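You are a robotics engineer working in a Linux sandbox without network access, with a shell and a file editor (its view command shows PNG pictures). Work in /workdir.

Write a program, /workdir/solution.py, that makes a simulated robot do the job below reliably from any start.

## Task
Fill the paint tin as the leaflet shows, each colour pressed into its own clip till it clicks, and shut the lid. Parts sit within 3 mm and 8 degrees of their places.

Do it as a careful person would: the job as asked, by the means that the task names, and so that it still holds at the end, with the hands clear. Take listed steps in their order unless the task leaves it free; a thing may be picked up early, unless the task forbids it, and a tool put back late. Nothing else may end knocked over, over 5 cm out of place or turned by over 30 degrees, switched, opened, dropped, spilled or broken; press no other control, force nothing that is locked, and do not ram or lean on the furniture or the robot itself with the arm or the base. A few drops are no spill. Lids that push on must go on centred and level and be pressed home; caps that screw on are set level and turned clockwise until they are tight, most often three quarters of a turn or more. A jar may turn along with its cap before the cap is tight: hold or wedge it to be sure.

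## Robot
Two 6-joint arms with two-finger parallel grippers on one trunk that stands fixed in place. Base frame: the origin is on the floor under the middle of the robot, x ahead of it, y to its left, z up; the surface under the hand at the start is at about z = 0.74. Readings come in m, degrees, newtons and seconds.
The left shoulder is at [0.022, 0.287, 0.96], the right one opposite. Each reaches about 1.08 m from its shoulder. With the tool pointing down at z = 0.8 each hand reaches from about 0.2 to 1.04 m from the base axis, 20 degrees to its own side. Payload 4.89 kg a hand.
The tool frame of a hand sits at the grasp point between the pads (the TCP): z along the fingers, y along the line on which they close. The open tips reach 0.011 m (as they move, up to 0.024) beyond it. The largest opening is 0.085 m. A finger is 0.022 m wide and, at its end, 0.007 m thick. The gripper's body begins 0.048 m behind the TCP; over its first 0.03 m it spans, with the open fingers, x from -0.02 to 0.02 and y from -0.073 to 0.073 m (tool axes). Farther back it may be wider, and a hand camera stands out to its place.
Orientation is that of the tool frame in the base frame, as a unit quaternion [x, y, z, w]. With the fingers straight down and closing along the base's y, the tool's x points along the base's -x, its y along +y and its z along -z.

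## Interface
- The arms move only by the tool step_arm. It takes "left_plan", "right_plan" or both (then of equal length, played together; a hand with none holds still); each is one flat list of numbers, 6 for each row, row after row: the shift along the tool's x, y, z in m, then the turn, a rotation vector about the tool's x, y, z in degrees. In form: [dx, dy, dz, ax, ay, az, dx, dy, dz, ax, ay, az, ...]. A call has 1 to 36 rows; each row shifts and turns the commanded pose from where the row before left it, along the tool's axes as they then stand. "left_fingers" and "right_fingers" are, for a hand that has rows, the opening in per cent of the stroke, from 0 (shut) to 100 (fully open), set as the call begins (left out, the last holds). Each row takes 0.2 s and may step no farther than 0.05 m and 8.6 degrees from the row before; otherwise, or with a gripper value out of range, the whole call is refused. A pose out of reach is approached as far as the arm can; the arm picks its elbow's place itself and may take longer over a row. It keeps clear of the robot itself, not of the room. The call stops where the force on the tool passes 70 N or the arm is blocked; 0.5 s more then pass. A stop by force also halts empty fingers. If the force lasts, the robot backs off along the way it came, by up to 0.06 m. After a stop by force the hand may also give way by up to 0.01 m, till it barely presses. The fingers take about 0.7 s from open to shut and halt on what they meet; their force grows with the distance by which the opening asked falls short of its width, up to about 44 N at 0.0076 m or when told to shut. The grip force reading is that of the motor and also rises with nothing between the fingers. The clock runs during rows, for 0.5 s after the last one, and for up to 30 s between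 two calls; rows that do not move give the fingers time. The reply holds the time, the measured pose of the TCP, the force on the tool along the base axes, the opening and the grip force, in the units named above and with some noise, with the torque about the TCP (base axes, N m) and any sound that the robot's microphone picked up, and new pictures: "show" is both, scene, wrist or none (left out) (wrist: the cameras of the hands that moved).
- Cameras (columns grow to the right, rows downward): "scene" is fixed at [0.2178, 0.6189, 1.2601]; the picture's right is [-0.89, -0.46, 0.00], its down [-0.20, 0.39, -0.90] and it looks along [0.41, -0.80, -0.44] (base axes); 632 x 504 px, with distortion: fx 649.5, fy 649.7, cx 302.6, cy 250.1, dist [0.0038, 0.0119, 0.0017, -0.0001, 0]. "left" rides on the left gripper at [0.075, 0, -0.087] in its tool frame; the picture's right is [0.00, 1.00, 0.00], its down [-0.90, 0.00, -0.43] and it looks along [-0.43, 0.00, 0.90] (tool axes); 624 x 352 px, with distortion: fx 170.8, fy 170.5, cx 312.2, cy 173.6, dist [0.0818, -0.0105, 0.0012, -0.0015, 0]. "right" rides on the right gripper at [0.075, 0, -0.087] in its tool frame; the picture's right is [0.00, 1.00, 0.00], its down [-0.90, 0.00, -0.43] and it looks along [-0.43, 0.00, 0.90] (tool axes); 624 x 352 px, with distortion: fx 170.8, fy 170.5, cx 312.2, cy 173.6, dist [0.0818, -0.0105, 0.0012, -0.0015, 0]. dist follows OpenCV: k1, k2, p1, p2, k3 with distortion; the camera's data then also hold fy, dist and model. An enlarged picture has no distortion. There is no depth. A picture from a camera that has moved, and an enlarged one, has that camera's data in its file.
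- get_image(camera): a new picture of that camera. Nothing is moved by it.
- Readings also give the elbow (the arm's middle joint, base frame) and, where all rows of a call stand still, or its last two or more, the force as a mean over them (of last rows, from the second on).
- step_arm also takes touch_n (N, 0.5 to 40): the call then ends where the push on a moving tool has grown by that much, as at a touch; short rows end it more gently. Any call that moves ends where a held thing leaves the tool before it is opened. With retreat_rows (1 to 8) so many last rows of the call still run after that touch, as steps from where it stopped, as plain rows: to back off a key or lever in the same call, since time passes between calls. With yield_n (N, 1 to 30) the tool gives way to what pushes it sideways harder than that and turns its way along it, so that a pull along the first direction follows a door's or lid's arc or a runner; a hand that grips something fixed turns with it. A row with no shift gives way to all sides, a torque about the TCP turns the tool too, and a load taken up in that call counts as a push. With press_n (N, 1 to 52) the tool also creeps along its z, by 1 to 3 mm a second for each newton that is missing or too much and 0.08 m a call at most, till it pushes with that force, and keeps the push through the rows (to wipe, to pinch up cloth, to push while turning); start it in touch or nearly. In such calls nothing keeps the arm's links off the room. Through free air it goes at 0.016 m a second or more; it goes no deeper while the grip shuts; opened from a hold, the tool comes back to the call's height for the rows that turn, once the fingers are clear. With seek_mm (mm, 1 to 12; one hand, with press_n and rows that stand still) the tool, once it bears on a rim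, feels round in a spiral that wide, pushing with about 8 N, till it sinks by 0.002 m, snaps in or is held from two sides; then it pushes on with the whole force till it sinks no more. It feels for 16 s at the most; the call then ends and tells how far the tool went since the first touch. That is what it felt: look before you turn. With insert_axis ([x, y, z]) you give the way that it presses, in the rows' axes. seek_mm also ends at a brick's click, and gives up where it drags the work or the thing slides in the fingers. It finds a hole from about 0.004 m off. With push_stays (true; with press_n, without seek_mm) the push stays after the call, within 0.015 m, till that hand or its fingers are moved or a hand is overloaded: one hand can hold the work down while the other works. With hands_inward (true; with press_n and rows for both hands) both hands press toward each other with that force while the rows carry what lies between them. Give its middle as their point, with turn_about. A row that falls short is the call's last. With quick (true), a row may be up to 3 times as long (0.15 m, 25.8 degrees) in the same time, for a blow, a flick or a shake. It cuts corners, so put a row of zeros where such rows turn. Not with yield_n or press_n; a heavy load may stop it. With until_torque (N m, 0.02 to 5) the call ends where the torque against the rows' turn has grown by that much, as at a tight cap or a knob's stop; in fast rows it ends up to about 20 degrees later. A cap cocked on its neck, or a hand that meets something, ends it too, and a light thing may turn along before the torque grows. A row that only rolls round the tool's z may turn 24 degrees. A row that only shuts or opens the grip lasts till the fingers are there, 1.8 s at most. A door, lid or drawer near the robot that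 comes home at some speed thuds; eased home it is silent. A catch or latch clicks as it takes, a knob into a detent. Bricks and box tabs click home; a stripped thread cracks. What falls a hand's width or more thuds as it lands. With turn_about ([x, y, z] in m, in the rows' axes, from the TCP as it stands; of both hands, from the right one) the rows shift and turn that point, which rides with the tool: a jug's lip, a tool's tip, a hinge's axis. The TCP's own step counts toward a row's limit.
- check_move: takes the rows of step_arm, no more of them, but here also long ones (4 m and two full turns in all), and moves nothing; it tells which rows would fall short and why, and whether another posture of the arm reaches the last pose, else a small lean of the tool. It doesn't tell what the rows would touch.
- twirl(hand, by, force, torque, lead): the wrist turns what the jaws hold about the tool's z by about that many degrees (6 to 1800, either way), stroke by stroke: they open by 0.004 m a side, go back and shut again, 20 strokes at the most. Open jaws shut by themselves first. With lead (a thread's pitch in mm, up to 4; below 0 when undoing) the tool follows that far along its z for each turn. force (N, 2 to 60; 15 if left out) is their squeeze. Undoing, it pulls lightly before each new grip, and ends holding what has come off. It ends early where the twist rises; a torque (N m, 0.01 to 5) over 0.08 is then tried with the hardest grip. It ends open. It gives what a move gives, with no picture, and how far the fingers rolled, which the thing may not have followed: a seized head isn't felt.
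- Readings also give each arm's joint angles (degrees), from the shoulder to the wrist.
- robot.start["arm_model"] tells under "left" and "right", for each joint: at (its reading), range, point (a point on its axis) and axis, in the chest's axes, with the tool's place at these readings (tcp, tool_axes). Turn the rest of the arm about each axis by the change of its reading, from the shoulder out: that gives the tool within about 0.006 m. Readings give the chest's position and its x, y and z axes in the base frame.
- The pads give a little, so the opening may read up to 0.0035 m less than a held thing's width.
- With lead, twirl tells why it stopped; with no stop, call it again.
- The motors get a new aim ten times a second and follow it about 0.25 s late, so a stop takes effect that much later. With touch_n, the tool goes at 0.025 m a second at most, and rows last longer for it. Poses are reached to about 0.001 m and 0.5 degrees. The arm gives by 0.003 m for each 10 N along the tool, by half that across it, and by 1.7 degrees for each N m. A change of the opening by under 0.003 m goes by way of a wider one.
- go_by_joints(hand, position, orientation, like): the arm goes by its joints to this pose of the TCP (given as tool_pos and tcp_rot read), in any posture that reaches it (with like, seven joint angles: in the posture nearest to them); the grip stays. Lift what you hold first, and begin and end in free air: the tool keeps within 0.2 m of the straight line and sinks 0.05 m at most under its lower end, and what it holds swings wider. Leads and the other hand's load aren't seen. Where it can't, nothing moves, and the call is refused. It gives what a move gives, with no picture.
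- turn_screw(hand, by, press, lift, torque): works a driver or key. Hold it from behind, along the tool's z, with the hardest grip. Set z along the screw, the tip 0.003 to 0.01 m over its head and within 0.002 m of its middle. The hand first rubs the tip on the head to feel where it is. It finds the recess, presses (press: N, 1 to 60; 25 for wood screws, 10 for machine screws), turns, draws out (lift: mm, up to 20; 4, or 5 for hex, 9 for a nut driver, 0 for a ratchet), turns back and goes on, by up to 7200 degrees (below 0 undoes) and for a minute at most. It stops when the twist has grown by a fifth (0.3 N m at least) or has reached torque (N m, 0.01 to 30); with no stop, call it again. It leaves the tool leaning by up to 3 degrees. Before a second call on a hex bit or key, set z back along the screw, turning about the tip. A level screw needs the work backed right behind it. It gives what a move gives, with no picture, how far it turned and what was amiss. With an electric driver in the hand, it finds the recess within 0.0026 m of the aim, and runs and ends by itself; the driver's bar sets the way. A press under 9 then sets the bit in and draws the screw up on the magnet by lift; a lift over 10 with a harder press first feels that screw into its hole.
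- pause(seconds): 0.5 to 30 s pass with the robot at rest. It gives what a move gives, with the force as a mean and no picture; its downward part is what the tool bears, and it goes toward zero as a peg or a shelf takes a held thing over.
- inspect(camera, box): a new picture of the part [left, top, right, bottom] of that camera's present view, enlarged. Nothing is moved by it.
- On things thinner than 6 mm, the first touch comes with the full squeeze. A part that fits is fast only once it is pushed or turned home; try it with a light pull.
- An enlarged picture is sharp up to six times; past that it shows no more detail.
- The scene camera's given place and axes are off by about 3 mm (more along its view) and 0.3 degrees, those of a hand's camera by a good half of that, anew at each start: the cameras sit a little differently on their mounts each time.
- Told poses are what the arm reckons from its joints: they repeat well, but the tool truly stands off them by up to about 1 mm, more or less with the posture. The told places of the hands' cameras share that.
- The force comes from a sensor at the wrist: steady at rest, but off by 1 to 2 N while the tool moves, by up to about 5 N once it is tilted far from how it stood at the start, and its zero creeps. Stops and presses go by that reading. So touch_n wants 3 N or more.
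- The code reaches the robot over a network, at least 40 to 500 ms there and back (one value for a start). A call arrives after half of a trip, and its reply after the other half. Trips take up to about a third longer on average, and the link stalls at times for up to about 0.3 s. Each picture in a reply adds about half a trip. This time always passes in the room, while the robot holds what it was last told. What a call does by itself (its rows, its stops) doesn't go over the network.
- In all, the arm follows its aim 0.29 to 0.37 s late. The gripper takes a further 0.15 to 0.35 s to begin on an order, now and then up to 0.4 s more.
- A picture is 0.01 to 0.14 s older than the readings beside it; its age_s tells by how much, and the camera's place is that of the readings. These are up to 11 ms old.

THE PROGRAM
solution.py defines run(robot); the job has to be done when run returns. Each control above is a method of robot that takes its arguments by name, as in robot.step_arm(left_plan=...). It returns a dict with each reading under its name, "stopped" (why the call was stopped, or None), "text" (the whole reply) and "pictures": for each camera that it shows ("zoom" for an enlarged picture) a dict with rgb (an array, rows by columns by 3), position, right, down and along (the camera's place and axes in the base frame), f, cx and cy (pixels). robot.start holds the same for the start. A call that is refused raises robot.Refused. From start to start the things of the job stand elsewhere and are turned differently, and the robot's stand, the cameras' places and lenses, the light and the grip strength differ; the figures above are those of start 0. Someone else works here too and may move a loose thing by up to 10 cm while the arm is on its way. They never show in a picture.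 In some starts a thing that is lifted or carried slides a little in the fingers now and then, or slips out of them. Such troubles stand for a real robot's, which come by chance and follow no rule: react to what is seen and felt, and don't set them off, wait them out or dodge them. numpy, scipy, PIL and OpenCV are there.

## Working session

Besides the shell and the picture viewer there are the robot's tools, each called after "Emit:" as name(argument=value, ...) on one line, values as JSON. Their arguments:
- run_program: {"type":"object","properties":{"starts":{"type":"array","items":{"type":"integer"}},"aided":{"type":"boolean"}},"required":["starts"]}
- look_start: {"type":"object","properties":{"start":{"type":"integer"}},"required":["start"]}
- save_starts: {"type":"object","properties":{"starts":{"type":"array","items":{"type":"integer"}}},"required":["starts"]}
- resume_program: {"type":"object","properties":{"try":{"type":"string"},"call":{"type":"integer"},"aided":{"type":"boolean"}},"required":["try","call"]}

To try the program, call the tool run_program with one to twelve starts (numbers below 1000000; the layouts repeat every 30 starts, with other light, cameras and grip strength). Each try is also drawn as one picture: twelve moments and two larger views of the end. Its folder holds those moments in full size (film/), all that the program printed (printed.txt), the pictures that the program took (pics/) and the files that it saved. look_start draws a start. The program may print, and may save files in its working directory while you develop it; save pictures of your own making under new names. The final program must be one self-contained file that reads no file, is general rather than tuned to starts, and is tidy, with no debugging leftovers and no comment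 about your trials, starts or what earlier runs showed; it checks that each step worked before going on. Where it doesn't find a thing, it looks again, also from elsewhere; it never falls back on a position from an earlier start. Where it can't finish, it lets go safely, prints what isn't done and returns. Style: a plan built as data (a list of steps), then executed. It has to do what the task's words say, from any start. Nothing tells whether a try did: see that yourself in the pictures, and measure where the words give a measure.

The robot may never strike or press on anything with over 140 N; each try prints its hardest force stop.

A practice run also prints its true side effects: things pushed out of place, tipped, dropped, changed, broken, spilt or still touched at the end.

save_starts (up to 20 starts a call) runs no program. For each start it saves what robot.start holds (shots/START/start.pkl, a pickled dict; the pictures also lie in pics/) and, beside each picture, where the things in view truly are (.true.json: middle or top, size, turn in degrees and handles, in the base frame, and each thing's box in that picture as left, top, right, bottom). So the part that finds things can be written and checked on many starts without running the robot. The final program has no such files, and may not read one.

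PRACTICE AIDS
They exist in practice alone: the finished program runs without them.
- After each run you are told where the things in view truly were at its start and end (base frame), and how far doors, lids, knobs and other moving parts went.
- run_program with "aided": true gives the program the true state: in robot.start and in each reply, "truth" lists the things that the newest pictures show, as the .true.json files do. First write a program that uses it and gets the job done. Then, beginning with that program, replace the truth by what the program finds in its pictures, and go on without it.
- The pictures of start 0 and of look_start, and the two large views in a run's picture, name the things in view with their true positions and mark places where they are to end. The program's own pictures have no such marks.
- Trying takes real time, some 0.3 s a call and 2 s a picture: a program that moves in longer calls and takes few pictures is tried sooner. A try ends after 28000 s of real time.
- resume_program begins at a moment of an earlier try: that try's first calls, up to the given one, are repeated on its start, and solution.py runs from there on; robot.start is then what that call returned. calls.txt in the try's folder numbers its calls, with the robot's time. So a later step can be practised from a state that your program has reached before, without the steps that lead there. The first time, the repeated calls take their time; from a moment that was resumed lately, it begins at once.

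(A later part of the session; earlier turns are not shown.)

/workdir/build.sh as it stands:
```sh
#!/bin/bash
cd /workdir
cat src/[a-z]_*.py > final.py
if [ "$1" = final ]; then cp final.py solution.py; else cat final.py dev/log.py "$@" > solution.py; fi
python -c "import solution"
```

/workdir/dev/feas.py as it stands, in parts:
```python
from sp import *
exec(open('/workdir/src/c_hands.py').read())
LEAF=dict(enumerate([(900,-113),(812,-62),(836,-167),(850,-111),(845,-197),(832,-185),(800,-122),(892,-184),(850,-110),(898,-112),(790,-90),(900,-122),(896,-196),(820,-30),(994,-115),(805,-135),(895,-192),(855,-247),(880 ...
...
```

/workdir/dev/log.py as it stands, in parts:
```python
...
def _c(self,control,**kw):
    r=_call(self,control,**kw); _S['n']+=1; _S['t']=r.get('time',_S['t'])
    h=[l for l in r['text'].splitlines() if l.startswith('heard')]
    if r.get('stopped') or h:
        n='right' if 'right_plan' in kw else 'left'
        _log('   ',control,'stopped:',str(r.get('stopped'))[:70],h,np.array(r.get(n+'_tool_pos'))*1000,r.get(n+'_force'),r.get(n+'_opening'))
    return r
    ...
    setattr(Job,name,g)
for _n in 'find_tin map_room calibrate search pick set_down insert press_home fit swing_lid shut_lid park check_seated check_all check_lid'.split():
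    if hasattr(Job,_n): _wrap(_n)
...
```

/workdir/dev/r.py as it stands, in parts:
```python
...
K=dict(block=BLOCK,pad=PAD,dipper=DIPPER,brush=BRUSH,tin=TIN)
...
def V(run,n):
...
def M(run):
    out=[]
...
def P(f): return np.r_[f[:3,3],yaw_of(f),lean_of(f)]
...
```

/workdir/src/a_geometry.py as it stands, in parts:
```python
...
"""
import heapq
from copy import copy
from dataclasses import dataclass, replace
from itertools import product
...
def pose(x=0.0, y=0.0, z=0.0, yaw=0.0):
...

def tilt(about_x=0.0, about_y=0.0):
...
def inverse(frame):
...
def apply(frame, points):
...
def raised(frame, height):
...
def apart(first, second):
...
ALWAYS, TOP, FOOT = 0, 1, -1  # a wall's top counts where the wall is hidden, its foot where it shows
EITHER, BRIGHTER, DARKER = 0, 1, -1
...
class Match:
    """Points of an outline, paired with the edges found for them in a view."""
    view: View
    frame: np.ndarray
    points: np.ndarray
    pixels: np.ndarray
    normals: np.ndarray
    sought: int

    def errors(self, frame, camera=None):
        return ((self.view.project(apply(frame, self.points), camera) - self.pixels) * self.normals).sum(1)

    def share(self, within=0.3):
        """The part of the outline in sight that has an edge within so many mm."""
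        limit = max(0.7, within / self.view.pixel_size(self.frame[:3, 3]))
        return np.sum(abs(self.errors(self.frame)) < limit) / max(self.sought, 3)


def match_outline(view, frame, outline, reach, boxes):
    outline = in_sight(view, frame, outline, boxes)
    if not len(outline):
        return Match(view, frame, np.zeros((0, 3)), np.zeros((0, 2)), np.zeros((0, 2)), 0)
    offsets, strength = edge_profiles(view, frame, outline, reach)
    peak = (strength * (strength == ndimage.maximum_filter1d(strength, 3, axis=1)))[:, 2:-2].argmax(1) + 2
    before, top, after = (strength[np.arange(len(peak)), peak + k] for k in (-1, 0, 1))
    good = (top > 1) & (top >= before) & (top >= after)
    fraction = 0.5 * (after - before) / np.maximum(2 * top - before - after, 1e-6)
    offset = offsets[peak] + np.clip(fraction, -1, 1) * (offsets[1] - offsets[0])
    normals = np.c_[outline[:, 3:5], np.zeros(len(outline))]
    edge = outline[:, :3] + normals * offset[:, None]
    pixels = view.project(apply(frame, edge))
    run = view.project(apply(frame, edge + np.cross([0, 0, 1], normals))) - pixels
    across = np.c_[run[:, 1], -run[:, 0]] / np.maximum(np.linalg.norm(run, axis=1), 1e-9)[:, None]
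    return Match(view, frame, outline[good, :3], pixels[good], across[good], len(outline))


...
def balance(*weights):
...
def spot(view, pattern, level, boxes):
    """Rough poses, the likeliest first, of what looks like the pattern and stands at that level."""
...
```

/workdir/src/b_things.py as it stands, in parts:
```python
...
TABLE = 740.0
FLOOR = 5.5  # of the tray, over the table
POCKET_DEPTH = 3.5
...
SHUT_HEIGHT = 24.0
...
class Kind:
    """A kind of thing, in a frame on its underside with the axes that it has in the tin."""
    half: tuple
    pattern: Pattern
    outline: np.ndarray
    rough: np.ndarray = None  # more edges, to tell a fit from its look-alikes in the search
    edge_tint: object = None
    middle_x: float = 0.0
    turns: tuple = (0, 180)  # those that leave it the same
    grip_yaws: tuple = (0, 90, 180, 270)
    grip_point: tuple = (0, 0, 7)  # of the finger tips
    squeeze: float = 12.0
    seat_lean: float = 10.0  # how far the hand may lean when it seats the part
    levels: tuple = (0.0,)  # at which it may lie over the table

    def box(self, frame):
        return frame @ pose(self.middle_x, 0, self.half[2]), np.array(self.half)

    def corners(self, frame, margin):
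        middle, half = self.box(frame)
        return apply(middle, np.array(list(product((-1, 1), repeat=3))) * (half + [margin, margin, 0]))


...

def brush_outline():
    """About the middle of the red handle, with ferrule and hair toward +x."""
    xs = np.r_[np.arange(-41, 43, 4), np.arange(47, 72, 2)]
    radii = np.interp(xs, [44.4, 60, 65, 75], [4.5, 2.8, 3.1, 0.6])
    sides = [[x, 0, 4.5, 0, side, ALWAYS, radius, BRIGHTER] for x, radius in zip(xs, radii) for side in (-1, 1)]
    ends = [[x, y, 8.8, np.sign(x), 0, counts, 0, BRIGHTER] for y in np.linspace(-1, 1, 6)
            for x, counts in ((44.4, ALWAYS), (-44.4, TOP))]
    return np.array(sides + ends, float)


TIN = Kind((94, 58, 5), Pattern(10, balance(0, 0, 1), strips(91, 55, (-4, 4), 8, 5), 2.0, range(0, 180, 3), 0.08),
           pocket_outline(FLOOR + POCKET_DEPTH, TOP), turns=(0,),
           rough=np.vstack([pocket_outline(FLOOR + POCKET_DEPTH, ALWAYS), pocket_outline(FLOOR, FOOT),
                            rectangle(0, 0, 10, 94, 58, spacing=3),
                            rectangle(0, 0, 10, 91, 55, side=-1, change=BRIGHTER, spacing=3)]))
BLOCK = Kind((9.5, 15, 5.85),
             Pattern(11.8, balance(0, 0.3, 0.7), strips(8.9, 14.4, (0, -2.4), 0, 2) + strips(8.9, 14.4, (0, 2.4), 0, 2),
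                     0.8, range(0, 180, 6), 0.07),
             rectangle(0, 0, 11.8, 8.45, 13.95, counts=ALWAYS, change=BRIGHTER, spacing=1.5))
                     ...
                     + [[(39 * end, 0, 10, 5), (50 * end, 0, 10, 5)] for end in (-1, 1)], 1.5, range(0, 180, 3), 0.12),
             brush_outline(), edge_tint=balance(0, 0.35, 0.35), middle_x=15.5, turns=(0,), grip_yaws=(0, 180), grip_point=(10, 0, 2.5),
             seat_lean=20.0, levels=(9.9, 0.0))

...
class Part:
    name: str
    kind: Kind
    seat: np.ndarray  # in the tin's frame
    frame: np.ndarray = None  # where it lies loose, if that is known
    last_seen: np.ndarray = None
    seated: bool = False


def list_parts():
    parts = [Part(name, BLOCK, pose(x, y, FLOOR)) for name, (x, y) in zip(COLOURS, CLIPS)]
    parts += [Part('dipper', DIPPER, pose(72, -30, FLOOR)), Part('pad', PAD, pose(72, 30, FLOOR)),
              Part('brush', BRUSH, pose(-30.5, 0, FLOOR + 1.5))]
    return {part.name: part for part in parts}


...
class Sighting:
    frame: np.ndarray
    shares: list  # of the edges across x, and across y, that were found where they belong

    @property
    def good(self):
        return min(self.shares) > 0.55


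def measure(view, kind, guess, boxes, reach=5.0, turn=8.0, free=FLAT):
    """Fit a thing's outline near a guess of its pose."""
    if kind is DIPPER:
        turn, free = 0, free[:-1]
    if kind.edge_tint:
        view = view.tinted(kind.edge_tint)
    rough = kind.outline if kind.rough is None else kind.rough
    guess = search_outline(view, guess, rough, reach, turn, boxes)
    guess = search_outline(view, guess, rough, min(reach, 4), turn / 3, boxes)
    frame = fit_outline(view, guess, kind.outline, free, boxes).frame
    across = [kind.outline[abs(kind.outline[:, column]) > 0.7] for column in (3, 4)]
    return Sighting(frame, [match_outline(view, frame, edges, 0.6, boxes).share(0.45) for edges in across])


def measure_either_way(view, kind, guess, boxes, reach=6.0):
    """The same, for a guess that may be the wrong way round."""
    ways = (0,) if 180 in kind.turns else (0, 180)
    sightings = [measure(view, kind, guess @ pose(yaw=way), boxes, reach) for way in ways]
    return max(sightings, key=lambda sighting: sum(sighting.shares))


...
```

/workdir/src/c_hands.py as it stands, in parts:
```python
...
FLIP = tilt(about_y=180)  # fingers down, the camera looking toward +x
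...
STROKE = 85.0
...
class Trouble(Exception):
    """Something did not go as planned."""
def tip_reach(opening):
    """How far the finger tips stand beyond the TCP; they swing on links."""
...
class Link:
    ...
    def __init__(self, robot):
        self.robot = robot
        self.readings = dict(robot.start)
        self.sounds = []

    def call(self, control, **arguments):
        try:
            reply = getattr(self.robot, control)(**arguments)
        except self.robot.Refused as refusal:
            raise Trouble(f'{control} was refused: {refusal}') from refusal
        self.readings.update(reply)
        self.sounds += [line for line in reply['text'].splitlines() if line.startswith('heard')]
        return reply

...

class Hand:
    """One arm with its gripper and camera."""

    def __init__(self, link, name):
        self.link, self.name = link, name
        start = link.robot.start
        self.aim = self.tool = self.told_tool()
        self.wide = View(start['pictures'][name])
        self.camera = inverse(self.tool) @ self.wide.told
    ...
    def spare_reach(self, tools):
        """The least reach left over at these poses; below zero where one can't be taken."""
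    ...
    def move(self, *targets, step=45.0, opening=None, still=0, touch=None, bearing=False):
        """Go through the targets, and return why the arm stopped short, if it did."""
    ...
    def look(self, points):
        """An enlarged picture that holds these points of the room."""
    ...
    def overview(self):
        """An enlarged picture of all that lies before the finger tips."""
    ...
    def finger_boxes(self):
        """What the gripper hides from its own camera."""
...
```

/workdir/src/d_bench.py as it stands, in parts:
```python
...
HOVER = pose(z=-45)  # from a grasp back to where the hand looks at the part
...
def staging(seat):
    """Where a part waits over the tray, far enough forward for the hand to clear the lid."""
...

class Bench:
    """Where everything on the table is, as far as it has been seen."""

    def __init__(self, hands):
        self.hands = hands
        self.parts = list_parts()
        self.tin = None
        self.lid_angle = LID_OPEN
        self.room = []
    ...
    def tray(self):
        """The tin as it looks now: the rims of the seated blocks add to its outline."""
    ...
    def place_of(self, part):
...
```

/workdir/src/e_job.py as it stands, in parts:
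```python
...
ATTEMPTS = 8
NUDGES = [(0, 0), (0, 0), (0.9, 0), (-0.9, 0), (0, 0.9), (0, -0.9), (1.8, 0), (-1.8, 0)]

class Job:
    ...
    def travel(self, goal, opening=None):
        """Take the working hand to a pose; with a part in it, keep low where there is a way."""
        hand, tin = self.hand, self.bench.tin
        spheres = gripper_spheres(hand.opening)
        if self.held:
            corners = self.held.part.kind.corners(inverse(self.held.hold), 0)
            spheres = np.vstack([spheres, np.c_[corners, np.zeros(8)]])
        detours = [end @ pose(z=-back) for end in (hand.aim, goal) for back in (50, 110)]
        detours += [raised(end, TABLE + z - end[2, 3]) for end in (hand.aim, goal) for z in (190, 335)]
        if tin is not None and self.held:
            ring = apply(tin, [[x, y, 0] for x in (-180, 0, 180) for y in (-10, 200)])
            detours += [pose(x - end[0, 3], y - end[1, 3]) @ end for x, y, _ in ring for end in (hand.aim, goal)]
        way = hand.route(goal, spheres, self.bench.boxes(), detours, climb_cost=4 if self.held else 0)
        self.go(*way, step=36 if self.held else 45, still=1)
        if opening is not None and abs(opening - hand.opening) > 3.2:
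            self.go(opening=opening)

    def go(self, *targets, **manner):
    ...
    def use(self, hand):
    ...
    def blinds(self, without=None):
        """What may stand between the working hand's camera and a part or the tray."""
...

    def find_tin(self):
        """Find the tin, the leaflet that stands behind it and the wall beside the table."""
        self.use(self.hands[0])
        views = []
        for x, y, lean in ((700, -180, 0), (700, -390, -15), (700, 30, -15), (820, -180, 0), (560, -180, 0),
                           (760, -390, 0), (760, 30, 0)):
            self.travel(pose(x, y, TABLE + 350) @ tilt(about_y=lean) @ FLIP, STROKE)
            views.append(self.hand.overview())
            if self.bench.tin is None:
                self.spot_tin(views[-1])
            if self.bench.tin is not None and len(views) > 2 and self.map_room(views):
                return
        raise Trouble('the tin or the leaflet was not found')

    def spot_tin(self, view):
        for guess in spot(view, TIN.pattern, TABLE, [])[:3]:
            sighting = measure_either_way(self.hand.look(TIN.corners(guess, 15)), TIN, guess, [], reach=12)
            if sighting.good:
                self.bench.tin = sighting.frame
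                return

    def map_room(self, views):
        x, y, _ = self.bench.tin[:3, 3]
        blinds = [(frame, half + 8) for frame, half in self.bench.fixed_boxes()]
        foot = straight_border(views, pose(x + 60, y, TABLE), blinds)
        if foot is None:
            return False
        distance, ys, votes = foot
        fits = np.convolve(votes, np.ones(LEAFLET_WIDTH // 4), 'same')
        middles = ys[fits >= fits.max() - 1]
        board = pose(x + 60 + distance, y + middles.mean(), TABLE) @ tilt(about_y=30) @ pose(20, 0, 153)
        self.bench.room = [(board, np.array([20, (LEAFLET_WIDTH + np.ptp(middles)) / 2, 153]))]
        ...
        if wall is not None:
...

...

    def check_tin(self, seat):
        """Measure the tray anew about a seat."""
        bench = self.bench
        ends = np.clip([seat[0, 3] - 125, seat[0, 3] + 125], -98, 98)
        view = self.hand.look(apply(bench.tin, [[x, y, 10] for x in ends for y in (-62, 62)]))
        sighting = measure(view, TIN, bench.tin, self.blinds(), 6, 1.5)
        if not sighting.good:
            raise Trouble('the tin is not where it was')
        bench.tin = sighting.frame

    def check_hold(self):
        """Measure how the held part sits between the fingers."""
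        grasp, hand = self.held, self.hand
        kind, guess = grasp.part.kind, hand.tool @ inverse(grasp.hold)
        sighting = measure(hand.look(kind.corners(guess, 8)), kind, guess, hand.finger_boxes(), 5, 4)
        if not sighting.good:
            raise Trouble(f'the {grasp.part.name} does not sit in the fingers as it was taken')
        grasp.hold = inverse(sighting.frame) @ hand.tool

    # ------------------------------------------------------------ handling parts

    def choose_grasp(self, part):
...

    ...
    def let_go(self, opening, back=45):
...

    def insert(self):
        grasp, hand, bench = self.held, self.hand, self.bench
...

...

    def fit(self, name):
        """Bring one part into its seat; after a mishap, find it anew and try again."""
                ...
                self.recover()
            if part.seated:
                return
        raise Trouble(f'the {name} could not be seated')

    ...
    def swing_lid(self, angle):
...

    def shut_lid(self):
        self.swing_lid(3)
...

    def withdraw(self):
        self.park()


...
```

View /workdir/v/a.png

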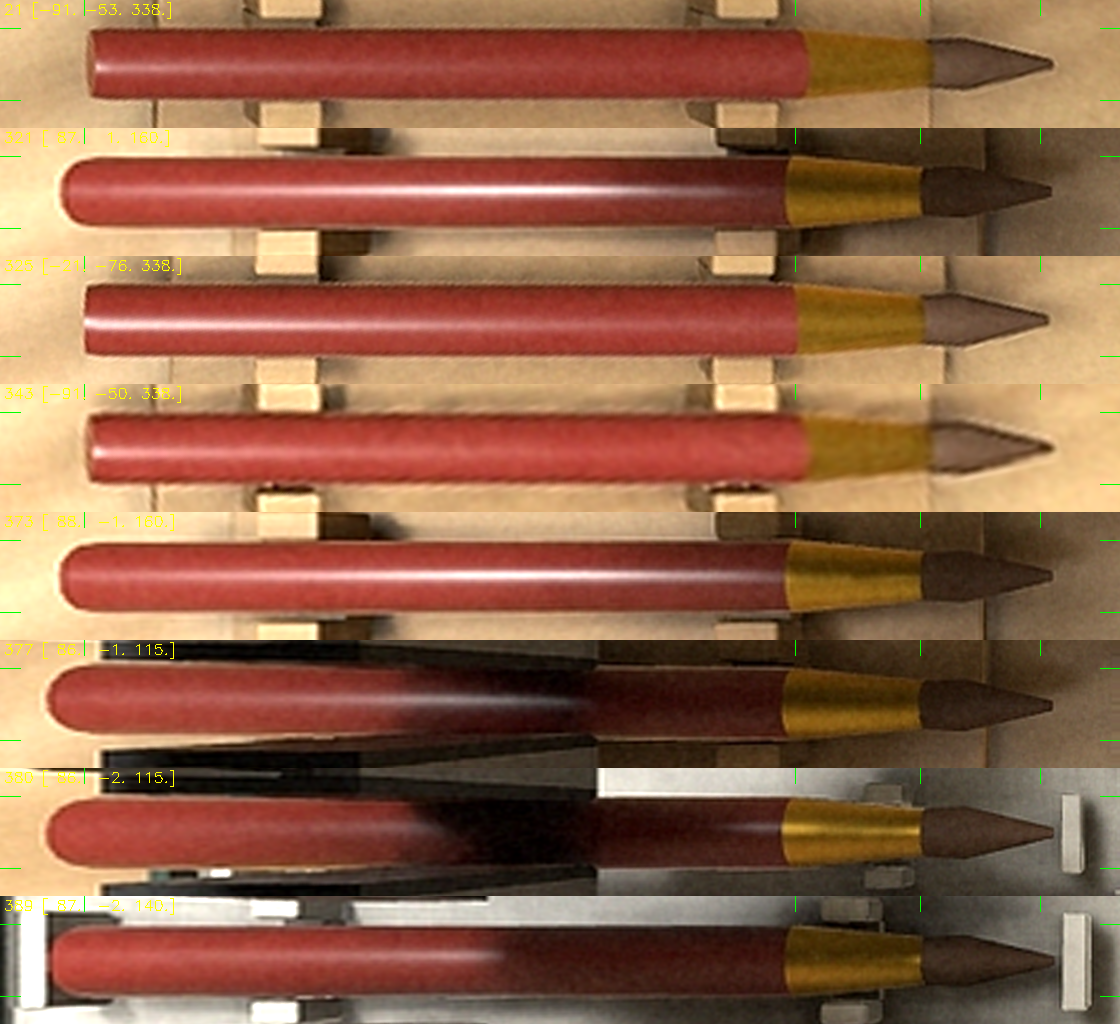

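```bash
cd /workdir && python - <<'E'
s=open('src/a_geometry.py').read()
s=s.replace("""    normals: np.ndarray
    sought: int
""","""    normals: np.ndarray
    strengths: np.ndarray
    sought: int
""")
s=s.replace("np.zeros((0, 2)), np.zeros((0, 2)), 0)","np.zeros((0, 2)), np.zeros((0, 2)), np.zeros(0), 0)")
s=s.replace("across[good], len(outline))","across[good], top[good], len(outline))")
open('src/a_geometry.py','w').write(s)
s=open('src/b_things.py').read()
old=s[s.index("def brush_outline"):s.index("TIN = Kind")]
s=s.replace(old,'''def brush_outline():
    """About the middle of the red handle, with ferrule and hair toward +x."""
    xs = np.r_[np.arange(-41, 43, 4), np.arange(47, 72, 2)]
    radii = np.interp(xs, [44.4, 60.5, 65, 76], [4.25, 2.9, 3.25, 0.6])
    sides = [[x, 0, 4.5, 0, side, ALWAYS, radius, EITHER] for x, radius in zip(xs, radii) for side in (-1, 1)]
    ends = [[x, y, z, np.sign(x), 0, counts, rounding, BRIGHTER] for y in np.linspace(-1, 1, 6)
            for x, z, counts, rounding in ((44.4, 8.6, ALWAYS, 0), (-43, 7.7, TOP, 1))]
    return np.array(sides + ends, float)


''')
s=s.replace("edge_tint=balance(0, 0.35, 0.35), middle_x=15.5,","middle_x=16,")
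s=s.replace("pose(-30.5, 0, FLOOR + 1.5)","pose(-31, 0, FLOOR + 1.8)")
s=s.replace("""belong

    @property""","""belong
    clarity: float

    @property""")
s=s.replace("""    return Sighting(frame, [match_outline(view, frame, edges, 0.6, boxes).share(0.45) for edges in across])""",
"""    matches = [match_outline(view, frame, edges, 0.6, boxes) for edges in across]
    clarity = sum(np.minimum(match.strengths, 4).sum() for match in matches) / (1 + sum(m.sought for m in matches))
    return Sighting(frame, [match.share(0.45) for match in matches], clarity)""")
s=s.replace("key=lambda sighting: sum(sighting.shares))","key=lambda sighting: sighting.clarity)")
open('src/b_things.py','w').write(s)
E
./build.sh; cd dev; cat > t3.py <<'E'
from r import *
for run in ('014','012_start31','012_start52'):
  for m in M(run):
    if m['kind']=='brush' or m['who']=='spot_tin':
        v=V(run,m['n']); k=K[m['kind']]
        s=measure(v,k,m['guess'],m['boxes'],*m['a'],**m['k'])
        print(m['n'],m['who'],m['kind'],np.array(s.shares),'%.2f'%s.clarity,P(s.frame)[[0,1,3]])
E
python t3.py
```

```text
6 spot_tin tin [0.23 0.69] 2.30 [766.59 -90.59  91.48]
6 spot_tin tin [0.96 0.97] 3.73 [766.45 -84.21 -88.59]
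21 identify brush [0.5  0.63] 2.69 [ 627.5 -143.6  107.9]
21 identify brush [1.   0.94] 3.85 [ 627.57 -143.88  -71.95]
321 pick brush [1.   0.88] 3.91 [ 625.55 -143.61  -71.9 ]
325 identify brush [1.   0.68] 2.68 [ 627.64 -144.28  108.11]
325 identify brush [1.   0.99] 3.85 [ 627.49 -143.81  -71.95]
328 identify brush [1.   0.71] 2.85 [ 626.17 -143.47  108.1 ]
328 identify brush [1.   0.96] 3.95 [ 625.97 -142.81  -71.91]
331 pick brush [0.5  0.51] 2.43 [ 626.01 -143.65  107.58]
340 identify brush [1.   0.66] 2.67 [ 628.13 -144.46  108.14]
340 identify brush [1. 1.] 3.78 [ 627.98 -143.98  -71.83]
343 identify brush [0.92 0.6 ] 2.75 [ 626.78 -145.05  108.04]
343 identify brush [1.   0.93] 3.77 [ 626.67 -144.78  -71.73]
347 pick brush [1.   0.93] 3.90 [ 625.71 -143.31  -71.69]
351 identify brush [1.   0.65] 2.68 [ 628.11 -144.37  108.13]
351 identify brush [1.   0.99] 3.82 [ 627.94 -143.92  -71.84]
354 identify brush [1.   0.65] 2.90 [ 626.07 -143.79  108.37]
354 identify brush [1.  0.9] 3.95 [ 625.88 -143.07  -71.73]
357 pick brush [0.5  0.59] 2.47 [ 626.23 -143.57  107.91]
366 identify brush [1.   0.63] 2.63 [ 627.83 -144.51  108.22]
366 identify brush [1. 1.] 3.82 [ 627.65 -144.05  -71.72]
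369 identify brush [0.67 0.68] 2.68 [ 626.9  -145.26  108.22]
369 identify brush [1.   0.94] 3.78 [ 626.92 -145.2   -71.64]
373 pick brush [1.   0.94] 3.92 [ 625.7  -143.48  -71.6 ]
377 check_hold brush [1.  0.8] 3.87 [ 625.15 -143.91  -71.39]
380 check_hold brush [1.   0.91] 3.90 [760.09 -57.34 -87.26]
389 check_seated brush [0.67 0.76] 3.56 [761.49 -53.42 -88.55]
8 spot_tin tin [0.45 0.6 ] 2.79 [ 653.69 -138.77   91.27]
8 spot_tin tin [0.89 0.79] 3.93 [ 653.56 -130.07  -88.85]
8 spot_tin tin [0.18 0.25] 1.40 [ 770.59 -144.67   71.6 ]
8 spot_tin tin [0.14 0.21] 1.28 [ 769.04 -127.76 -112.12]
9 spot_tin tin [0.18 0.17] 1.37 [ 792.97 -130.01   22.08]
9 spot_tin tin [0.28 0.24] 1.47 [ 801.3  -141.12 -153.16]
10 spot_tin tin [0.21 0.13] 0.91 [ 823.31 -108.11   -5.24]
10 spot_tin tin [0.18 0.18] 1.08 [ 824.21 -101.47  174.22]
13 spot_tin tin [0.14 0.15] 1.02 [819.13 -82.71 173.9 ]
13 spot_tin tin [0.24 0.12] 1.09 [816.33 -71.73   0.78]
14 spot_tin tin [0.21 0.25] 0.97 [ 894.5  -279.75  153.57]
14 spot_tin tin [0.22 0.22] 0.83 [ 895.66 -283.04  -25.29]
15 spot_tin tin [0.23 0.17] 1.23 [793.19 -92.81  56.2 ]
15 spot_tin tin [0.2  0.24] 1.28 [ 796.41  -84.85 -123.8 ]
18 spot_tin tin [0.56 0.67] 2.97 [628.61 -97.91  85.14]
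18 spot_tin tin [0.81 1.  ] 3.97 [629.45 -89.09 -94.95]
```

```bash
cd /workdir && python - <<'E'
s=open('src/e_job.py').read()
def sub(a,b,new):
    global s
    s=s[:s.index(a)]+new+s[s.index(b):]
s=s.replace("if opening is not None and abs(opening - hand.opening) > 3.2:","if opening is not None and not self.held and abs(opening - hand.opening) > 3.2:")
sub("    def find_tin(self):","    def map_room",'''    def find_tin(self):
        """Find the tin and, the first time, the leaflet that stands behind it and the wall beside the table."""
        self.use(self.held.hand if self.held else self.hands[0])
        views, found = [], False
        for x, y, lean in SURVEY:
            self.travel(pose(x, y, TABLE + 350) @ tilt(about_y=lean) @ FLIP, STROKE)
            views.append(self.hand.overview())
            found = found or self.spot_tin(views[-1])
            if found and (self.bench.room or len(views) > 2 and self.map_room(views)):
                return
        raise Trouble('the tin or the leaflet was not found')

    def spot_tin(self, view):
        for guess in spot(view, TIN.pattern, TABLE, [])[:3]:
            sighting = measure_either_way(self.hand.look(TIN.corners(guess, 15)), self.bench.tray(), guess, [], 12)
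            if sighting.good:
                self.bench.tin = sighting.frame
                return True
        return False

''')
s=s.replace("NUDGES = [","SURVEY = [(700, -180, 0), (700, -390, -15), (700, 30, -15), (820, -180, 0), (560, -180, 0), (760, -390, 0), (760, 30, 0)]\nNUDGES = [")
sub("    def check_tin(self, seat):","    # ------------------------------------------------------------ handling parts",'''    def check_tin(self, seat):
        """Measure the tray anew about a seat; false if it is not there."""
        bench = self.bench
        ends = np.clip([seat[0, 3] - 125, seat[0, 3] + 125], -98, 98)
        view = self.hand.look(apply(bench.tin, [[x, y, 10] for x in ends for y in (-62, 62)]))
        sighting = measure(view, bench.tray(), bench.tin, self.blinds(), 6, 1.5)
        if sighting.good:
            bench.tin = sighting.frame
        return sighting.good

    def check_hold(self):
        """Measure how the held part sits between the fingers, in which it may have slid or tipped."""
        grasp, hand = self.held, self.hand
        kind, guess = grasp.part.kind, hand.tool @ inverse(grasp.hold)
        view = hand.look(kind.corners(guess, 8))
        sighting = measure(view, kind, guess, hand.finger_boxes(), 5, 4)
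        if not sighting.good:
            raise Trouble('it does not sit in the fingers as it was taken')
        grasp.hold = inverse(sighting.frame) @ hand.tool

''')
sub("    def insert(self):","    def fit(self, name):",'''    def stage(self, grasp, opening=None):
        """Bring the hand to wait over a seat, and measure the tray from there."""
        for _ in range(3):
            self.travel(self.bench.tin @ staging(grasp.seat) @ grasp.hold, opening)
            if self.check_tin(grasp.seat):
                return
            self.find_tin()
        raise Trouble('the tray cannot be made out')

    def insert(self):
        grasp, bench = self.held, self.bench
        part, seat = grasp.part, grasp.seat
        for x, y in NUDGES:
            self.stage(grasp)
            self.check_hold()
            self.go(bench.tin @ entry(seat) @ grasp.hold, step=12)
            if self.press_home(bench.tin @ pose(x, y) @ seat):
                part.seated, part.grasp = True, grasp
                self.let_go(grasp.width + 3.5, back=9)
            self.go(bench.tin @ entry(seat) @ grasp.hold, bench.tin @ staging(seat) @ grasp.hold, step=12, still=1)
            if part.seated:
                return
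        raise Trouble('it does not go in')

    def press_home(self, frame):
        """Lower the held part into a seat; true once it is down, and for a block, has clicked."""
        grasp, hand, kind = self.held, self.hand, self.held.part.kind
        clicks = self.link.heard['snap']
        self.go(raised(frame, 13) @ grasp.hold, step=4)
        hand.move(raised(frame, POCKET_DEPTH + 2) @ grasp.hold, step=2, touch=4, still=1)
        hand.move(raised(frame, kind.lowest) @ grasp.hold, step=0.7, touch=4, bearing=True)
        height = (inverse(frame) @ hand.tool @ inverse(grasp.hold))[2, 3]
        if kind is not BLOCK:
            return height < POCKET_DEPTH / 2 + max(kind.lowest, 0)
        if height < POCKET_DEPTH - 1 and self.link.heard['snap'] == clicks:
            hand.move(raised(frame, -8) @ grasp.hold, step=0.7, touch=12, bearing=True)
        return self.link.heard['snap'] > clicks

    def secure_clips(self):
        """If a clip was heard to let go, press the seated blocks with the finger tips till all have clicked."""
        heard, bench = self.link.heard, self.bench
        blocks = [part for part in bench.parts.values() if part.seated and part.kind is BLOCK]
        for part in sorted(blocks, key=lambda part: apart(bench.place_of(part), self.hand.tool)):
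            if heard['snap'] - heard['pop'] >= len(blocks):
                return
            grasp = replace(part.grasp, hold=raised(part.grasp.hold, 6))
            self.use(grasp.hand)
            self.stage(grasp, opening=8)
            self.go(bench.tin @ raised(grasp.seat, 8) @ grasp.hold, step=8)
            self.hand.move(bench.tin @ raised(grasp.seat, -5) @ grasp.hold, step=0.7, touch=9, bearing=True)
            self.go(bench.tin @ entry(grasp.seat) @ grasp.hold, bench.tin @ staging(grasp.seat) @ grasp.hold, step=8)

''')
s=s.replace("""            if part.seated:
                return
        raise Trouble(f'the {name} could""","""            self.secure_clips()
            if part.seated:
                return
        raise Trouble(f'the {name} could""")
sub("    def shut_lid(self):","    def withdraw",'''    def lid_height(self):
        """Feel, with a light press near its front, how high the lid's top is."""
        hand, tin = self.hand, self.bench.tin
        tips = [tin @ pose(0, -40, SHUT_HEIGHT, yaw) @ FLIP @ pose(z=-tip_reach(8)) for yaw in (90, 0, 180)]
        tool = next(tool for tool in tips + tips[:1] if hand.spare_reach([tool]) > 0 or tool is tips[0])
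        self.travel(tool @ HOVER, 8)
        self.go(raised(tool, 12), step=8)
        hand.move(raised(tool, -4), step=0.8, touch=5)
        height = SHUT_HEIGHT + hand.tool[2, 3] - tool[2, 3]
        self.go(tool @ HOVER, step=12)
        return height

    def shut_lid(self):
        self.swing_lid(3)
        self.bench.lid_angle = 0
        print('lid', self.lid_height())

''')
open('src/e_job.py','w').write(s)

s=open('src/c_hands.py').read()
s=s.replace("self.sounds = []","self.heard = Counter()")
sub("        self.sounds +=","class Hand:",'''        for line in reply['text'].splitlines():
            if line.startswith('heard'):
                self.heard.update(line.replace(',', ' ').split())
        return reply


''')
open('src/c_hands.py','w').write(s)
s=open('src/a_geometry.py').read()
s=s.replace("import heapq\n","import heapq\nfrom collections import Counter\n")
open('src/a_geometry.py','w').write(s)
s=open('src/b_things.py').read()
s=s.replace("    seat_lean: float","    lowest: float = -2.5  # the height over its seat to which it is lowered\n    seat_lean: float")
s=s.replace("seat_lean=20.0,","lowest=1.8, seat_lean=20.0,")
s=s.replace("    seated: bool = False\n","    seated: bool = False\n    grasp: object = None  # by which it was seated\n")
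open('src/b_things.py','w').write(s)
s=open('src/d_bench.py').read()
s=s.replace("class Bench:",'''def entry(seat):
    """Where a part passes between its staging and its seat."""
    return pose(0, -4 if seat[1, 3] > 10 else 0, 16) @ seat


class Bench:''')
open('src/d_bench.py','w').write(s)
s=open('dev/log.py').read()
s=s.replace("check_all check_lid","secure_clips recover lid_height review")
s=s.replace("str(r.get('stopped'))[:70]","str(r.get('stopped')).replace('the force on the tool changed by as much','TOUCH').replace('stopped in row','')[:110]")
open('dev/log.py','w').write(s)
E
./build.sh
```

```text
(no output)
```

Emit:
run_program(starts=[1,2,4,5,7,8])

```text
start 1: the program ran to its end; ended at 257 s after 116 calls; force stops 0; side effects: none; picture: runs/015_start1/film.png
truly, at the start (base frame, m): paint tin middle [0.654, -0.13, 0.747], turned -89.0 degrees; travel brush middle [0.507, -0.115, 0.754], turned -90.0 degrees; dabbing pad middle [0.424, -0.176, 0.747], turned 101.0 degrees; water dipper middle [0.485, 0.0, 0.747], turned 139.0 degrees; watercolour block middle [0.553, -0.021, 0.746], turned 0.0 degrees; watercolour block middle [0.549, 0.092, 0.746], turned 76.0 degrees; watercolour block middle [0.701, -0.375, 0.746], turned -3.0 degrees; watercolour block middle [0.562, -0.212, 0.746], turned 16.0 degrees; watercolour block middle [0.362, -0.026, 0.746], turned -86.0 degrees; watercolour block middle [0.683, -0.295, 0.746], turned -78.0 degrees; watercolour block middle [0.678, 0.072, 0.746], turned -90.0 degrees; watercolour block middle [0.572, -0.282, 0.746], turned -113.0 degrees; watercolour block middle [0.696, 0.001, 0.746], turned -83.0 degrees; watercolour block middle [0.496, -0.221, 0.746], turned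 14.0 degrees; watercolour block middle [0.412, -0.114, 0.746], turned -78.0 degrees; watercolour block middle [0.448, -0.292, 0.746], turned 136.0 degrees
truly, at the end (base frame, m): paint tin middle [0.654, -0.129, 0.747], turned -89.0 degrees; travel brush middle [0.507, -0.115, 0.754], turned -90.0 degrees; dabbing pad middle [0.424, -0.176, 0.747], turned 101.0 degrees; water dipper middle [0.485, 0.0, 0.747], turned 139.0 degrees; watercolour block middle [0.686, -0.054, 0.752], turned 91.0 degrees; watercolour block middle [0.686, -0.077, 0.752], turned 91.0 degrees; watercolour block middle [0.689, -0.29, 0.758], turned 26.0 degrees; watercolour block middle [0.562, -0.212, 0.746], turned 16.0 degrees; watercolour block middle [0.362, -0.026, 0.746], turned -86.0 degrees; watercolour block middle [0.683, -0.294, 0.746], turned -78.0 degrees; watercolour block middle [0.678, 0.072, 0.746], turned -90.0 degrees; watercolour block middle [0.572, -0.282, 0.746], turned -113.0 degrees; watercolour block middle [0.696, 0.001, 0.746], turned -83.0 degrees; watercolour block middle [0.496, -0.221, 0.746], turned 14.0 degrees; watercolour block middle [0.412, -0.114, 0.746], turned -78.0 degrees; watercolour block middle [0.448, -0.292, 0.746], turned 136.0 degrees
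red: the right hand was stopped: stopped in row 10 (right hand): the held thing left the tool; the commanded pose is now the measured one
Stopped: not found: red. Not done: press the red block into its clip; press the pink block into its clip; press the purple block into its clip; press the blue block into its clip; press the teal block into its clip; press the green block into its clip; press the tan block into its clip; press the brown block into its clip; press the grey block into its clip; press the black block into its clip; put the dipper in its place; put the pad in its place; put the brush in its place; shut the lid.

start 2: the program ran to its end; ended at 787 s after 379 calls; force stops 0; side effects: none; picture: runs/015_start2/film.png
truly, at the start (base frame, m): paint tin middle [0.719, -0.152, 0.747], turned -90.0 degrees; travel brush middle [0.628, -0.266, 0.754], turned -93.0 degrees; dabbing pad middle [0.756, -0.015, 0.747], turned -2.0 degrees; water dipper middle [0.51, -0.126, 0.747], turned 161.0 degrees; watercolour block middle [0.623, -0.38, 0.746], turned 17.0 degrees; watercolour block middle [0.627, -0.027, 0.746], turned 48.0 degrees; watercolour block middle [0.476, -0.232, 0.746], turned 37.0 degrees; watercolour block middle [0.5, 0.053, 0.746], turned 20.0 degrees; watercolour block middle [0.737, 0.051, 0.746], turned -155.0 degrees; watercolour block middle [0.753, -0.31, 0.746], turned -132.0 degrees; watercolour block middle [0.465, -0.029, 0.746], turned -111.0 degrees; watercolour block middle [0.375, -0.185, 0.746], turned 160.0 degrees; watercolour block middle [0.531, -0.005, 0.746], turned -73.0 degrees; watercolour block middle [0.416, -0.3, 0.746], turned -52.0 degrees; watercolour block middle [0.578,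 -0.199, 0.746], turned -165.0 degrees; watercolour block middle [0.44, -0.104, 0.746], turned 20.0 degrees
truly, at the end (base frame, m): paint tin middle [0.72, -0.153, 0.747], turned -90.0 degrees; travel brush middle [0.721, -0.139, 0.752], turned -90.0 degrees; dabbing pad middle [0.75, -0.225, 0.752], turned -90.0 degrees; water dipper middle [0.69, -0.224, 0.753], turned 42.0 degrees; watercolour block middle [0.753, -0.079, 0.752], turned 90.0 degrees; watercolour block middle [0.753, -0.101, 0.752], turned 90.0 degrees; watercolour block middle [0.753, -0.124, 0.752], turned 90.0 degrees; watercolour block middle [0.753, -0.146, 0.752], turned 90.0 degrees; watercolour block middle [0.753, -0.168, 0.752], turned -90.0 degrees; watercolour block middle [0.753, -0.191, 0.752], turned 90.0 degrees; watercolour block middle [0.687, -0.079, 0.752], turned -90.0 degrees; watercolour block middle [0.687, -0.101, 0.752], turned -90.0 degrees; watercolour block middle [0.687, -0.124, 0.752], turned -90.0 degrees; watercolour block middle [0.687, -0.146, 0.752], turned 90.0 degrees; watercolour block middle [0.687, -0.169, 0.752], turned -90.0 degrees; watercolour block middle [0.687, -0.191, 0.752], turned -90.0 degrees
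black: the black is not where it was
pad: it does not sit in the fingers as it was taken
lid 24.057087053598707

start 4: the program ran to its end; ended at 833 s after 461 calls; force stops 0; side effects: none; picture: runs/015_start4/film.png
truly, at the start (base frame, m): paint tin middle [0.697, -0.118, 0.747], turned -14.0 degrees; travel brush middle [0.546, -0.152, 0.754], turned -99.0 degrees; dabbing pad middle [0.428, -0.049, 0.747], turned -37.0 degrees; water dipper middle [0.424, -0.113, 0.747], turned -158.0 degrees; watercolour block middle [0.563, -0.343, 0.746], turned -39.0 degrees; watercolour block middle [0.822, 0.094, 0.746], turned 46.0 degrees; watercolour block middle [0.802, -0.427, 0.746], turned 22.0 degrees; watercolour block middle [0.589, -0.006, 0.746], turned -152.0 degrees; watercolour block middle [0.672, -0.264, 0.746], turned -147.0 degrees; watercolour block middle [0.74, -0.465, 0.746], turned 9.0 degrees; watercolour block middle [0.651, 0.053, 0.746], turned -10.0 degrees; watercolour block middle [0.49, -0.285, 0.746], turned 177.0 degrees; watercolour block middle [0.595, 0.05, 0.746], turned 12.0 degrees; watercolour block middle [0.728, 0.034, 0.746], turned -89.0 degrees; watercolour block middle [0.681, 0.165, 0.746], turned -158.0 degrees; watercolour block middle [0.422, -0.252, 0.746], turned -47.0 degrees
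truly, at the end (base frame, m): paint tin middle [0.699, -0.118, 0.747], turned -15.0 degrees; travel brush middle [0.685, -0.114, 0.752], turned -15.0 degrees; dabbing pad middle [0.776, -0.107, 0.752], turned -15.0 degrees; water dipper middle [0.76, -0.165, 0.753], turned 173.0 degrees; watercolour block middle [0.636, -0.067, 0.752], turned -15.0 degrees; watercolour block middle [0.657, -0.073, 0.752], turned -15.0 degrees; watercolour block middle [0.679, -0.079, 0.752], turned 165.0 degrees; watercolour block middle [0.701, -0.084, 0.752], turned 165.0 degrees; watercolour block middle [0.722, -0.09, 0.752], turned 165.0 degrees; watercolour block middle [0.744, -0.096, 0.752], turned -15.0 degrees; watercolour block middle [0.619, -0.131, 0.752], turned 165.0 degrees; watercolour block middle [0.64, -0.137, 0.752], turned -15.0 degrees; watercolour block middle [0.662, -0.142, 0.752], turned 165.0 degrees; watercolour block middle [0.684, -0.148, 0.752], turned -15.0 degrees; watercolour block middle [0.705, -0.154, 0.752], turned 165.0 degrees; watercolour block middle [0.727, -0.16, 0.752], turned -15.0 degrees
yellow: it does not sit in the fingers as it was taken
orange: it does not sit in the fingers as it was taken
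lid 24.65708705359873

start 5: the program ran to its end; ended at 545 s after 302 calls; force stops 0; side effects: none; picture: runs/015_start5/film.png
truly, at the start (base frame, m): paint tin middle [0.657, -0.213, 0.747], turned -92.0 degrees; travel brush middle [0.557, -0.166, 0.754], turned -98.0 degrees; dabbing pad middle [0.584, 0.025, 0.747], turned 147.0 degrees; water dipper middle [0.751, -0.35, 0.747], turned 10.0 degrees; watercolour block middle [0.688, -0.088, 0.746], turned 92.0 degrees; watercolour block middle [0.711, -0.026, 0.746], turned -24.0 degrees; watercolour block middle [0.713, -0.408, 0.746], turned -120.0 degrees; watercolour block middle [0.382, -0.194, 0.746], turned -61.0 degrees; watercolour block middle [0.624, -0.421, 0.746], turned 15.0 degrees; watercolour block middle [0.484, -0.251, 0.746], turned 6.0 degrees; watercolour block middle [0.768, 0.04, 0.746], turned -76.0 degrees; watercolour block middle [0.731, -0.547, 0.746], turned 151.0 degrees; watercolour block middle [0.455, -0.118, 0.746], turned -7.0 degrees; watercolour block middle [0.406, -0.364, 0.746], turned -109.0 degrees; watercolour block middle [0.637, -0.079, 0.746], turned -127.0 degrees; watercolour block middle [0.56, -0.384, 0.746], turned 107.0 degrees
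truly, at the end (base frame, m): paint tin middle [0.654, -0.22, 0.747], turned -91.0 degrees; travel brush middle [0.557, -0.166, 0.754], turned -98.0 degrees; dabbing pad middle [0.584, 0.025, 0.747], turned 147.0 degrees; water dipper middle [0.751, -0.35, 0.747], turned 10.0 degrees; watercolour block middle [0.689, -0.146, 0.752], turned 89.0 degrees; watercolour block middle [0.688, -0.169, 0.752], turned 89.0 degrees; watercolour block middle [0.688, -0.191, 0.752], turned -91.0 degrees; watercolour block middle [0.687, -0.214, 0.752], turned 89.0 degrees; watercolour block middle [0.687, -0.236, 0.752], turned 89.0 degrees; watercolour block middle [0.686, -0.258, 0.752], turned -91.0 degrees; watercolour block middle [0.623, -0.145, 0.752], turned -91.0 degrees; watercolour block middle [0.622, -0.167, 0.752], turned -91.0 degrees; watercolour block middle [0.622, -0.19, 0.752], turned 89.0 degrees; watercolour block middle [0.621, -0.212, 0.752], turned -91.0 degrees; watercolour block middle [0.621, -0.235, 0.752], turned -91.0 degrees; watercolour block middle [0.62, -0.257, 0.752], turned 89.0 degrees
dipper: the right hand finds no free way
dipper: the right hand finds no free way
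dipper: the right hand finds no free way
dipper: the right hand finds no free way
dipper: the right hand finds no free way
dipper: the right hand finds no free way
dipper: the right hand finds no free way
dipper: the right hand finds no free way
Stopped: the dipper could not be seated. Not done: put the dipper in its place; put the pad in its place; put the brush in its place; shut the lid.

start 7: the program ran to its end; ended at 270 s after 150 calls; force stops 0; side effects: none; picture: runs/015_start7/film.png
truly, at the start (base frame, m): paint tin middle [0.757, -0.247, 0.747], turned 1.0 degrees; travel brush middle [0.618, -0.211, 0.754], turned -81.0 degrees; dabbing pad middle [0.792, 0.164, 0.747], turned -84.0 degrees; water dipper middle [0.823, -0.352, 0.747], turned 94.0 degrees; watercolour block middle [0.826, -0.058, 0.746], turned -145.0 degrees; watercolour block middle [0.618, -0.01, 0.746], turned -132.0 degrees; watercolour block middle [0.532, -0.277, 0.746], turned -136.0 degrees; watercolour block middle [0.708, -0.03, 0.746], turned 83.0 degrees; watercolour block middle [0.686, 0.058, 0.746], turned 119.0 degrees; watercolour block middle [0.572, -0.355, 0.746], turned -172.0 degrees; watercolour block middle [0.541, -0.036, 0.746], turned 100.0 degrees; watercolour block middle [0.596, -0.464, 0.746], turned 58.0 degrees; watercolour block middle [0.593, 0.09, 0.746], turned -167.0 degrees; watercolour block middle [0.677, -0.402, 0.746], turned -115.0 degrees; watercolour block middle [0.464, 0.001, 0.746], turned -18.0 degrees; watercolour block middle [0.676, -0.099, 0.746], turned -67.0 degrees
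truly, at the end (base frame, m): paint tin middle [0.757, -0.247, 0.747], turned 1.0 degrees; travel brush middle [0.618, -0.211, 0.754], turned -81.0 degrees; dabbing pad middle [0.792, 0.164, 0.747], turned -84.0 degrees; water dipper middle [0.823, -0.352, 0.747], turned 94.0 degrees; watercolour block middle [0.713, -0.292, 0.756], turned -170.0 degrees; watercolour block middle [0.618, -0.01, 0.746], turned -132.0 degrees; watercolour block middle [0.532, -0.277, 0.746], turned -136.0 degrees; watercolour block middle [0.708, -0.03, 0.746], turned 83.0 degrees; watercolour block middle [0.686, 0.058, 0.746], turned 119.0 degrees; watercolour block middle [0.572, -0.355, 0.746], turned -172.0 degrees; watercolour block middle [0.541, -0.036, 0.746], turned 100.0 degrees; watercolour block middle [0.596, -0.464, 0.746], turned 58.0 degrees; watercolour block middle [0.593, 0.09, 0.746], turned -167.0 degrees; watercolour block middle [0.677, -0.402, 0.746], turned -115.0 degrees; watercolour block middle [0.464, 0.001, 0.746], turned -18.0 degrees; watercolour block middle [0.676, -0.099, 0.746], turned -67.0 degrees
yellow: it does not sit in the fingers as it was taken
yellow: it does not sit in the fingers as it was taken
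yellow: it does not sit in the fingers as it was taken
yellow: it does not sit in the fingers as it was taken
yellow: it does not sit in the fingers as it was taken
yellow: it does not sit in the fingers as it was taken
yellow: the right hand was stopped: stopped in row 8 (right hand): the held thing left the tool; the commanded pose is now the measured one
Stopped: the right hand finds no free way. Not done: press the yellow block into its clip; press the orange block into its clip; press the red block into its clip; press the pink block into its clip; press the purple block into its clip; press the blue block into its clip; press the teal block into its clip; press the green block into its clip; press the tan block into its clip; press the brown block into its clip; press the grey block into its clip; press the black block into its clip; put the dipper in its place; put the pad in its place; put the brush in its place; shut the lid.

start 8: the program ran to its end; ended at 652 s after 385 calls; force stops 0; side effects: none; picture: runs/015_start8/film.png
truly, at the start (base frame, m): paint tin middle [0.688, -0.156, 0.747], turned -81.0 degrees; travel brush middle [0.546, -0.131, 0.754], turned -92.0 degrees; dabbing pad middle [0.512, -0.284, 0.747], turned -81.0 degrees; water dipper middle [0.574, -0.238, 0.747], turned -35.0 degrees; watercolour block middle [0.643, -0.395, 0.746], turned -6.0 degrees; watercolour block middle [0.853, 0.163, 0.746], turned -179.0 degrees; watercolour block middle [0.665, -0.322, 0.746], turned -110.0 degrees; watercolour block middle [0.552, 0.169, 0.746], turned 80.0 degrees; watercolour block middle [0.412, -0.204, 0.746], turned 51.0 degrees; watercolour block middle [0.524, -0.335, 0.746], turned -13.0 degrees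; watercolour block middle [0.605, -0.003, 0.746], turned -106.0 degrees; watercolour block middle [0.469, -0.222, 0.746], turned -148.0 degrees; watercolour block middle [0.682, 0.048, 0.746], turned 79.0 degrees; watercolour block middle [0.794, -0.305, 0.746], turned -129.0 degrees; watercolour block middle [0.482, -0.048, 0.746], turned 6.0 degrees; watercolour block middle [0.722, -0.339, 0.746], turned 143.0 degrees
truly, at the end (base frame, m): paint tin middle [0.693, -0.159, 0.747], turned -81.0 degrees; travel brush middle [0.546, -0.131, 0.754], turned -92.0 degrees; dabbing pad middle [0.512, -0.284, 0.747], turned -81.0 degrees; water dipper middle [0.574, -0.238, 0.747], turned -35.0 degrees; watercolour block middle [0.714, -0.08, 0.752], turned 99.0 degrees; watercolour block middle [0.718, -0.102, 0.752], turned -81.0 degrees; watercolour block middle [0.721, -0.125, 0.752], turned -81.0 degrees; watercolour block middle [0.725, -0.147, 0.752], turned 99.0 degrees; watercolour block middle [0.728, -0.169, 0.752], turned 99.0 degrees; watercolour block middle [0.732, -0.191, 0.752], turned -81.0 degrees; watercolour block middle [0.649, -0.091, 0.752], turned -81.0 degrees; watercolour block middle [0.652, -0.113, 0.752], turned -81.0 degrees; watercolour block middle [0.656, -0.135, 0.752], turned 99.0 degrees; watercolour block middle [0.66, -0.157, 0.752], turned -81.0 degrees; watercolour block middle [0.663, -0.179, 0.752], turned 99.0 degrees; watercolour block middle [0.667, -0.215, 0.758], turned 98.0 degrees
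black: the right hand was stopped: stopped in row 10 (right hand): the held thing left the tool; the commanded pose is now the measured one
Stopped: not found: black. Not done: press the black block into its clip; put the dipper in its place; put the pad in its place; put the brush in its place; shut the lid.
```

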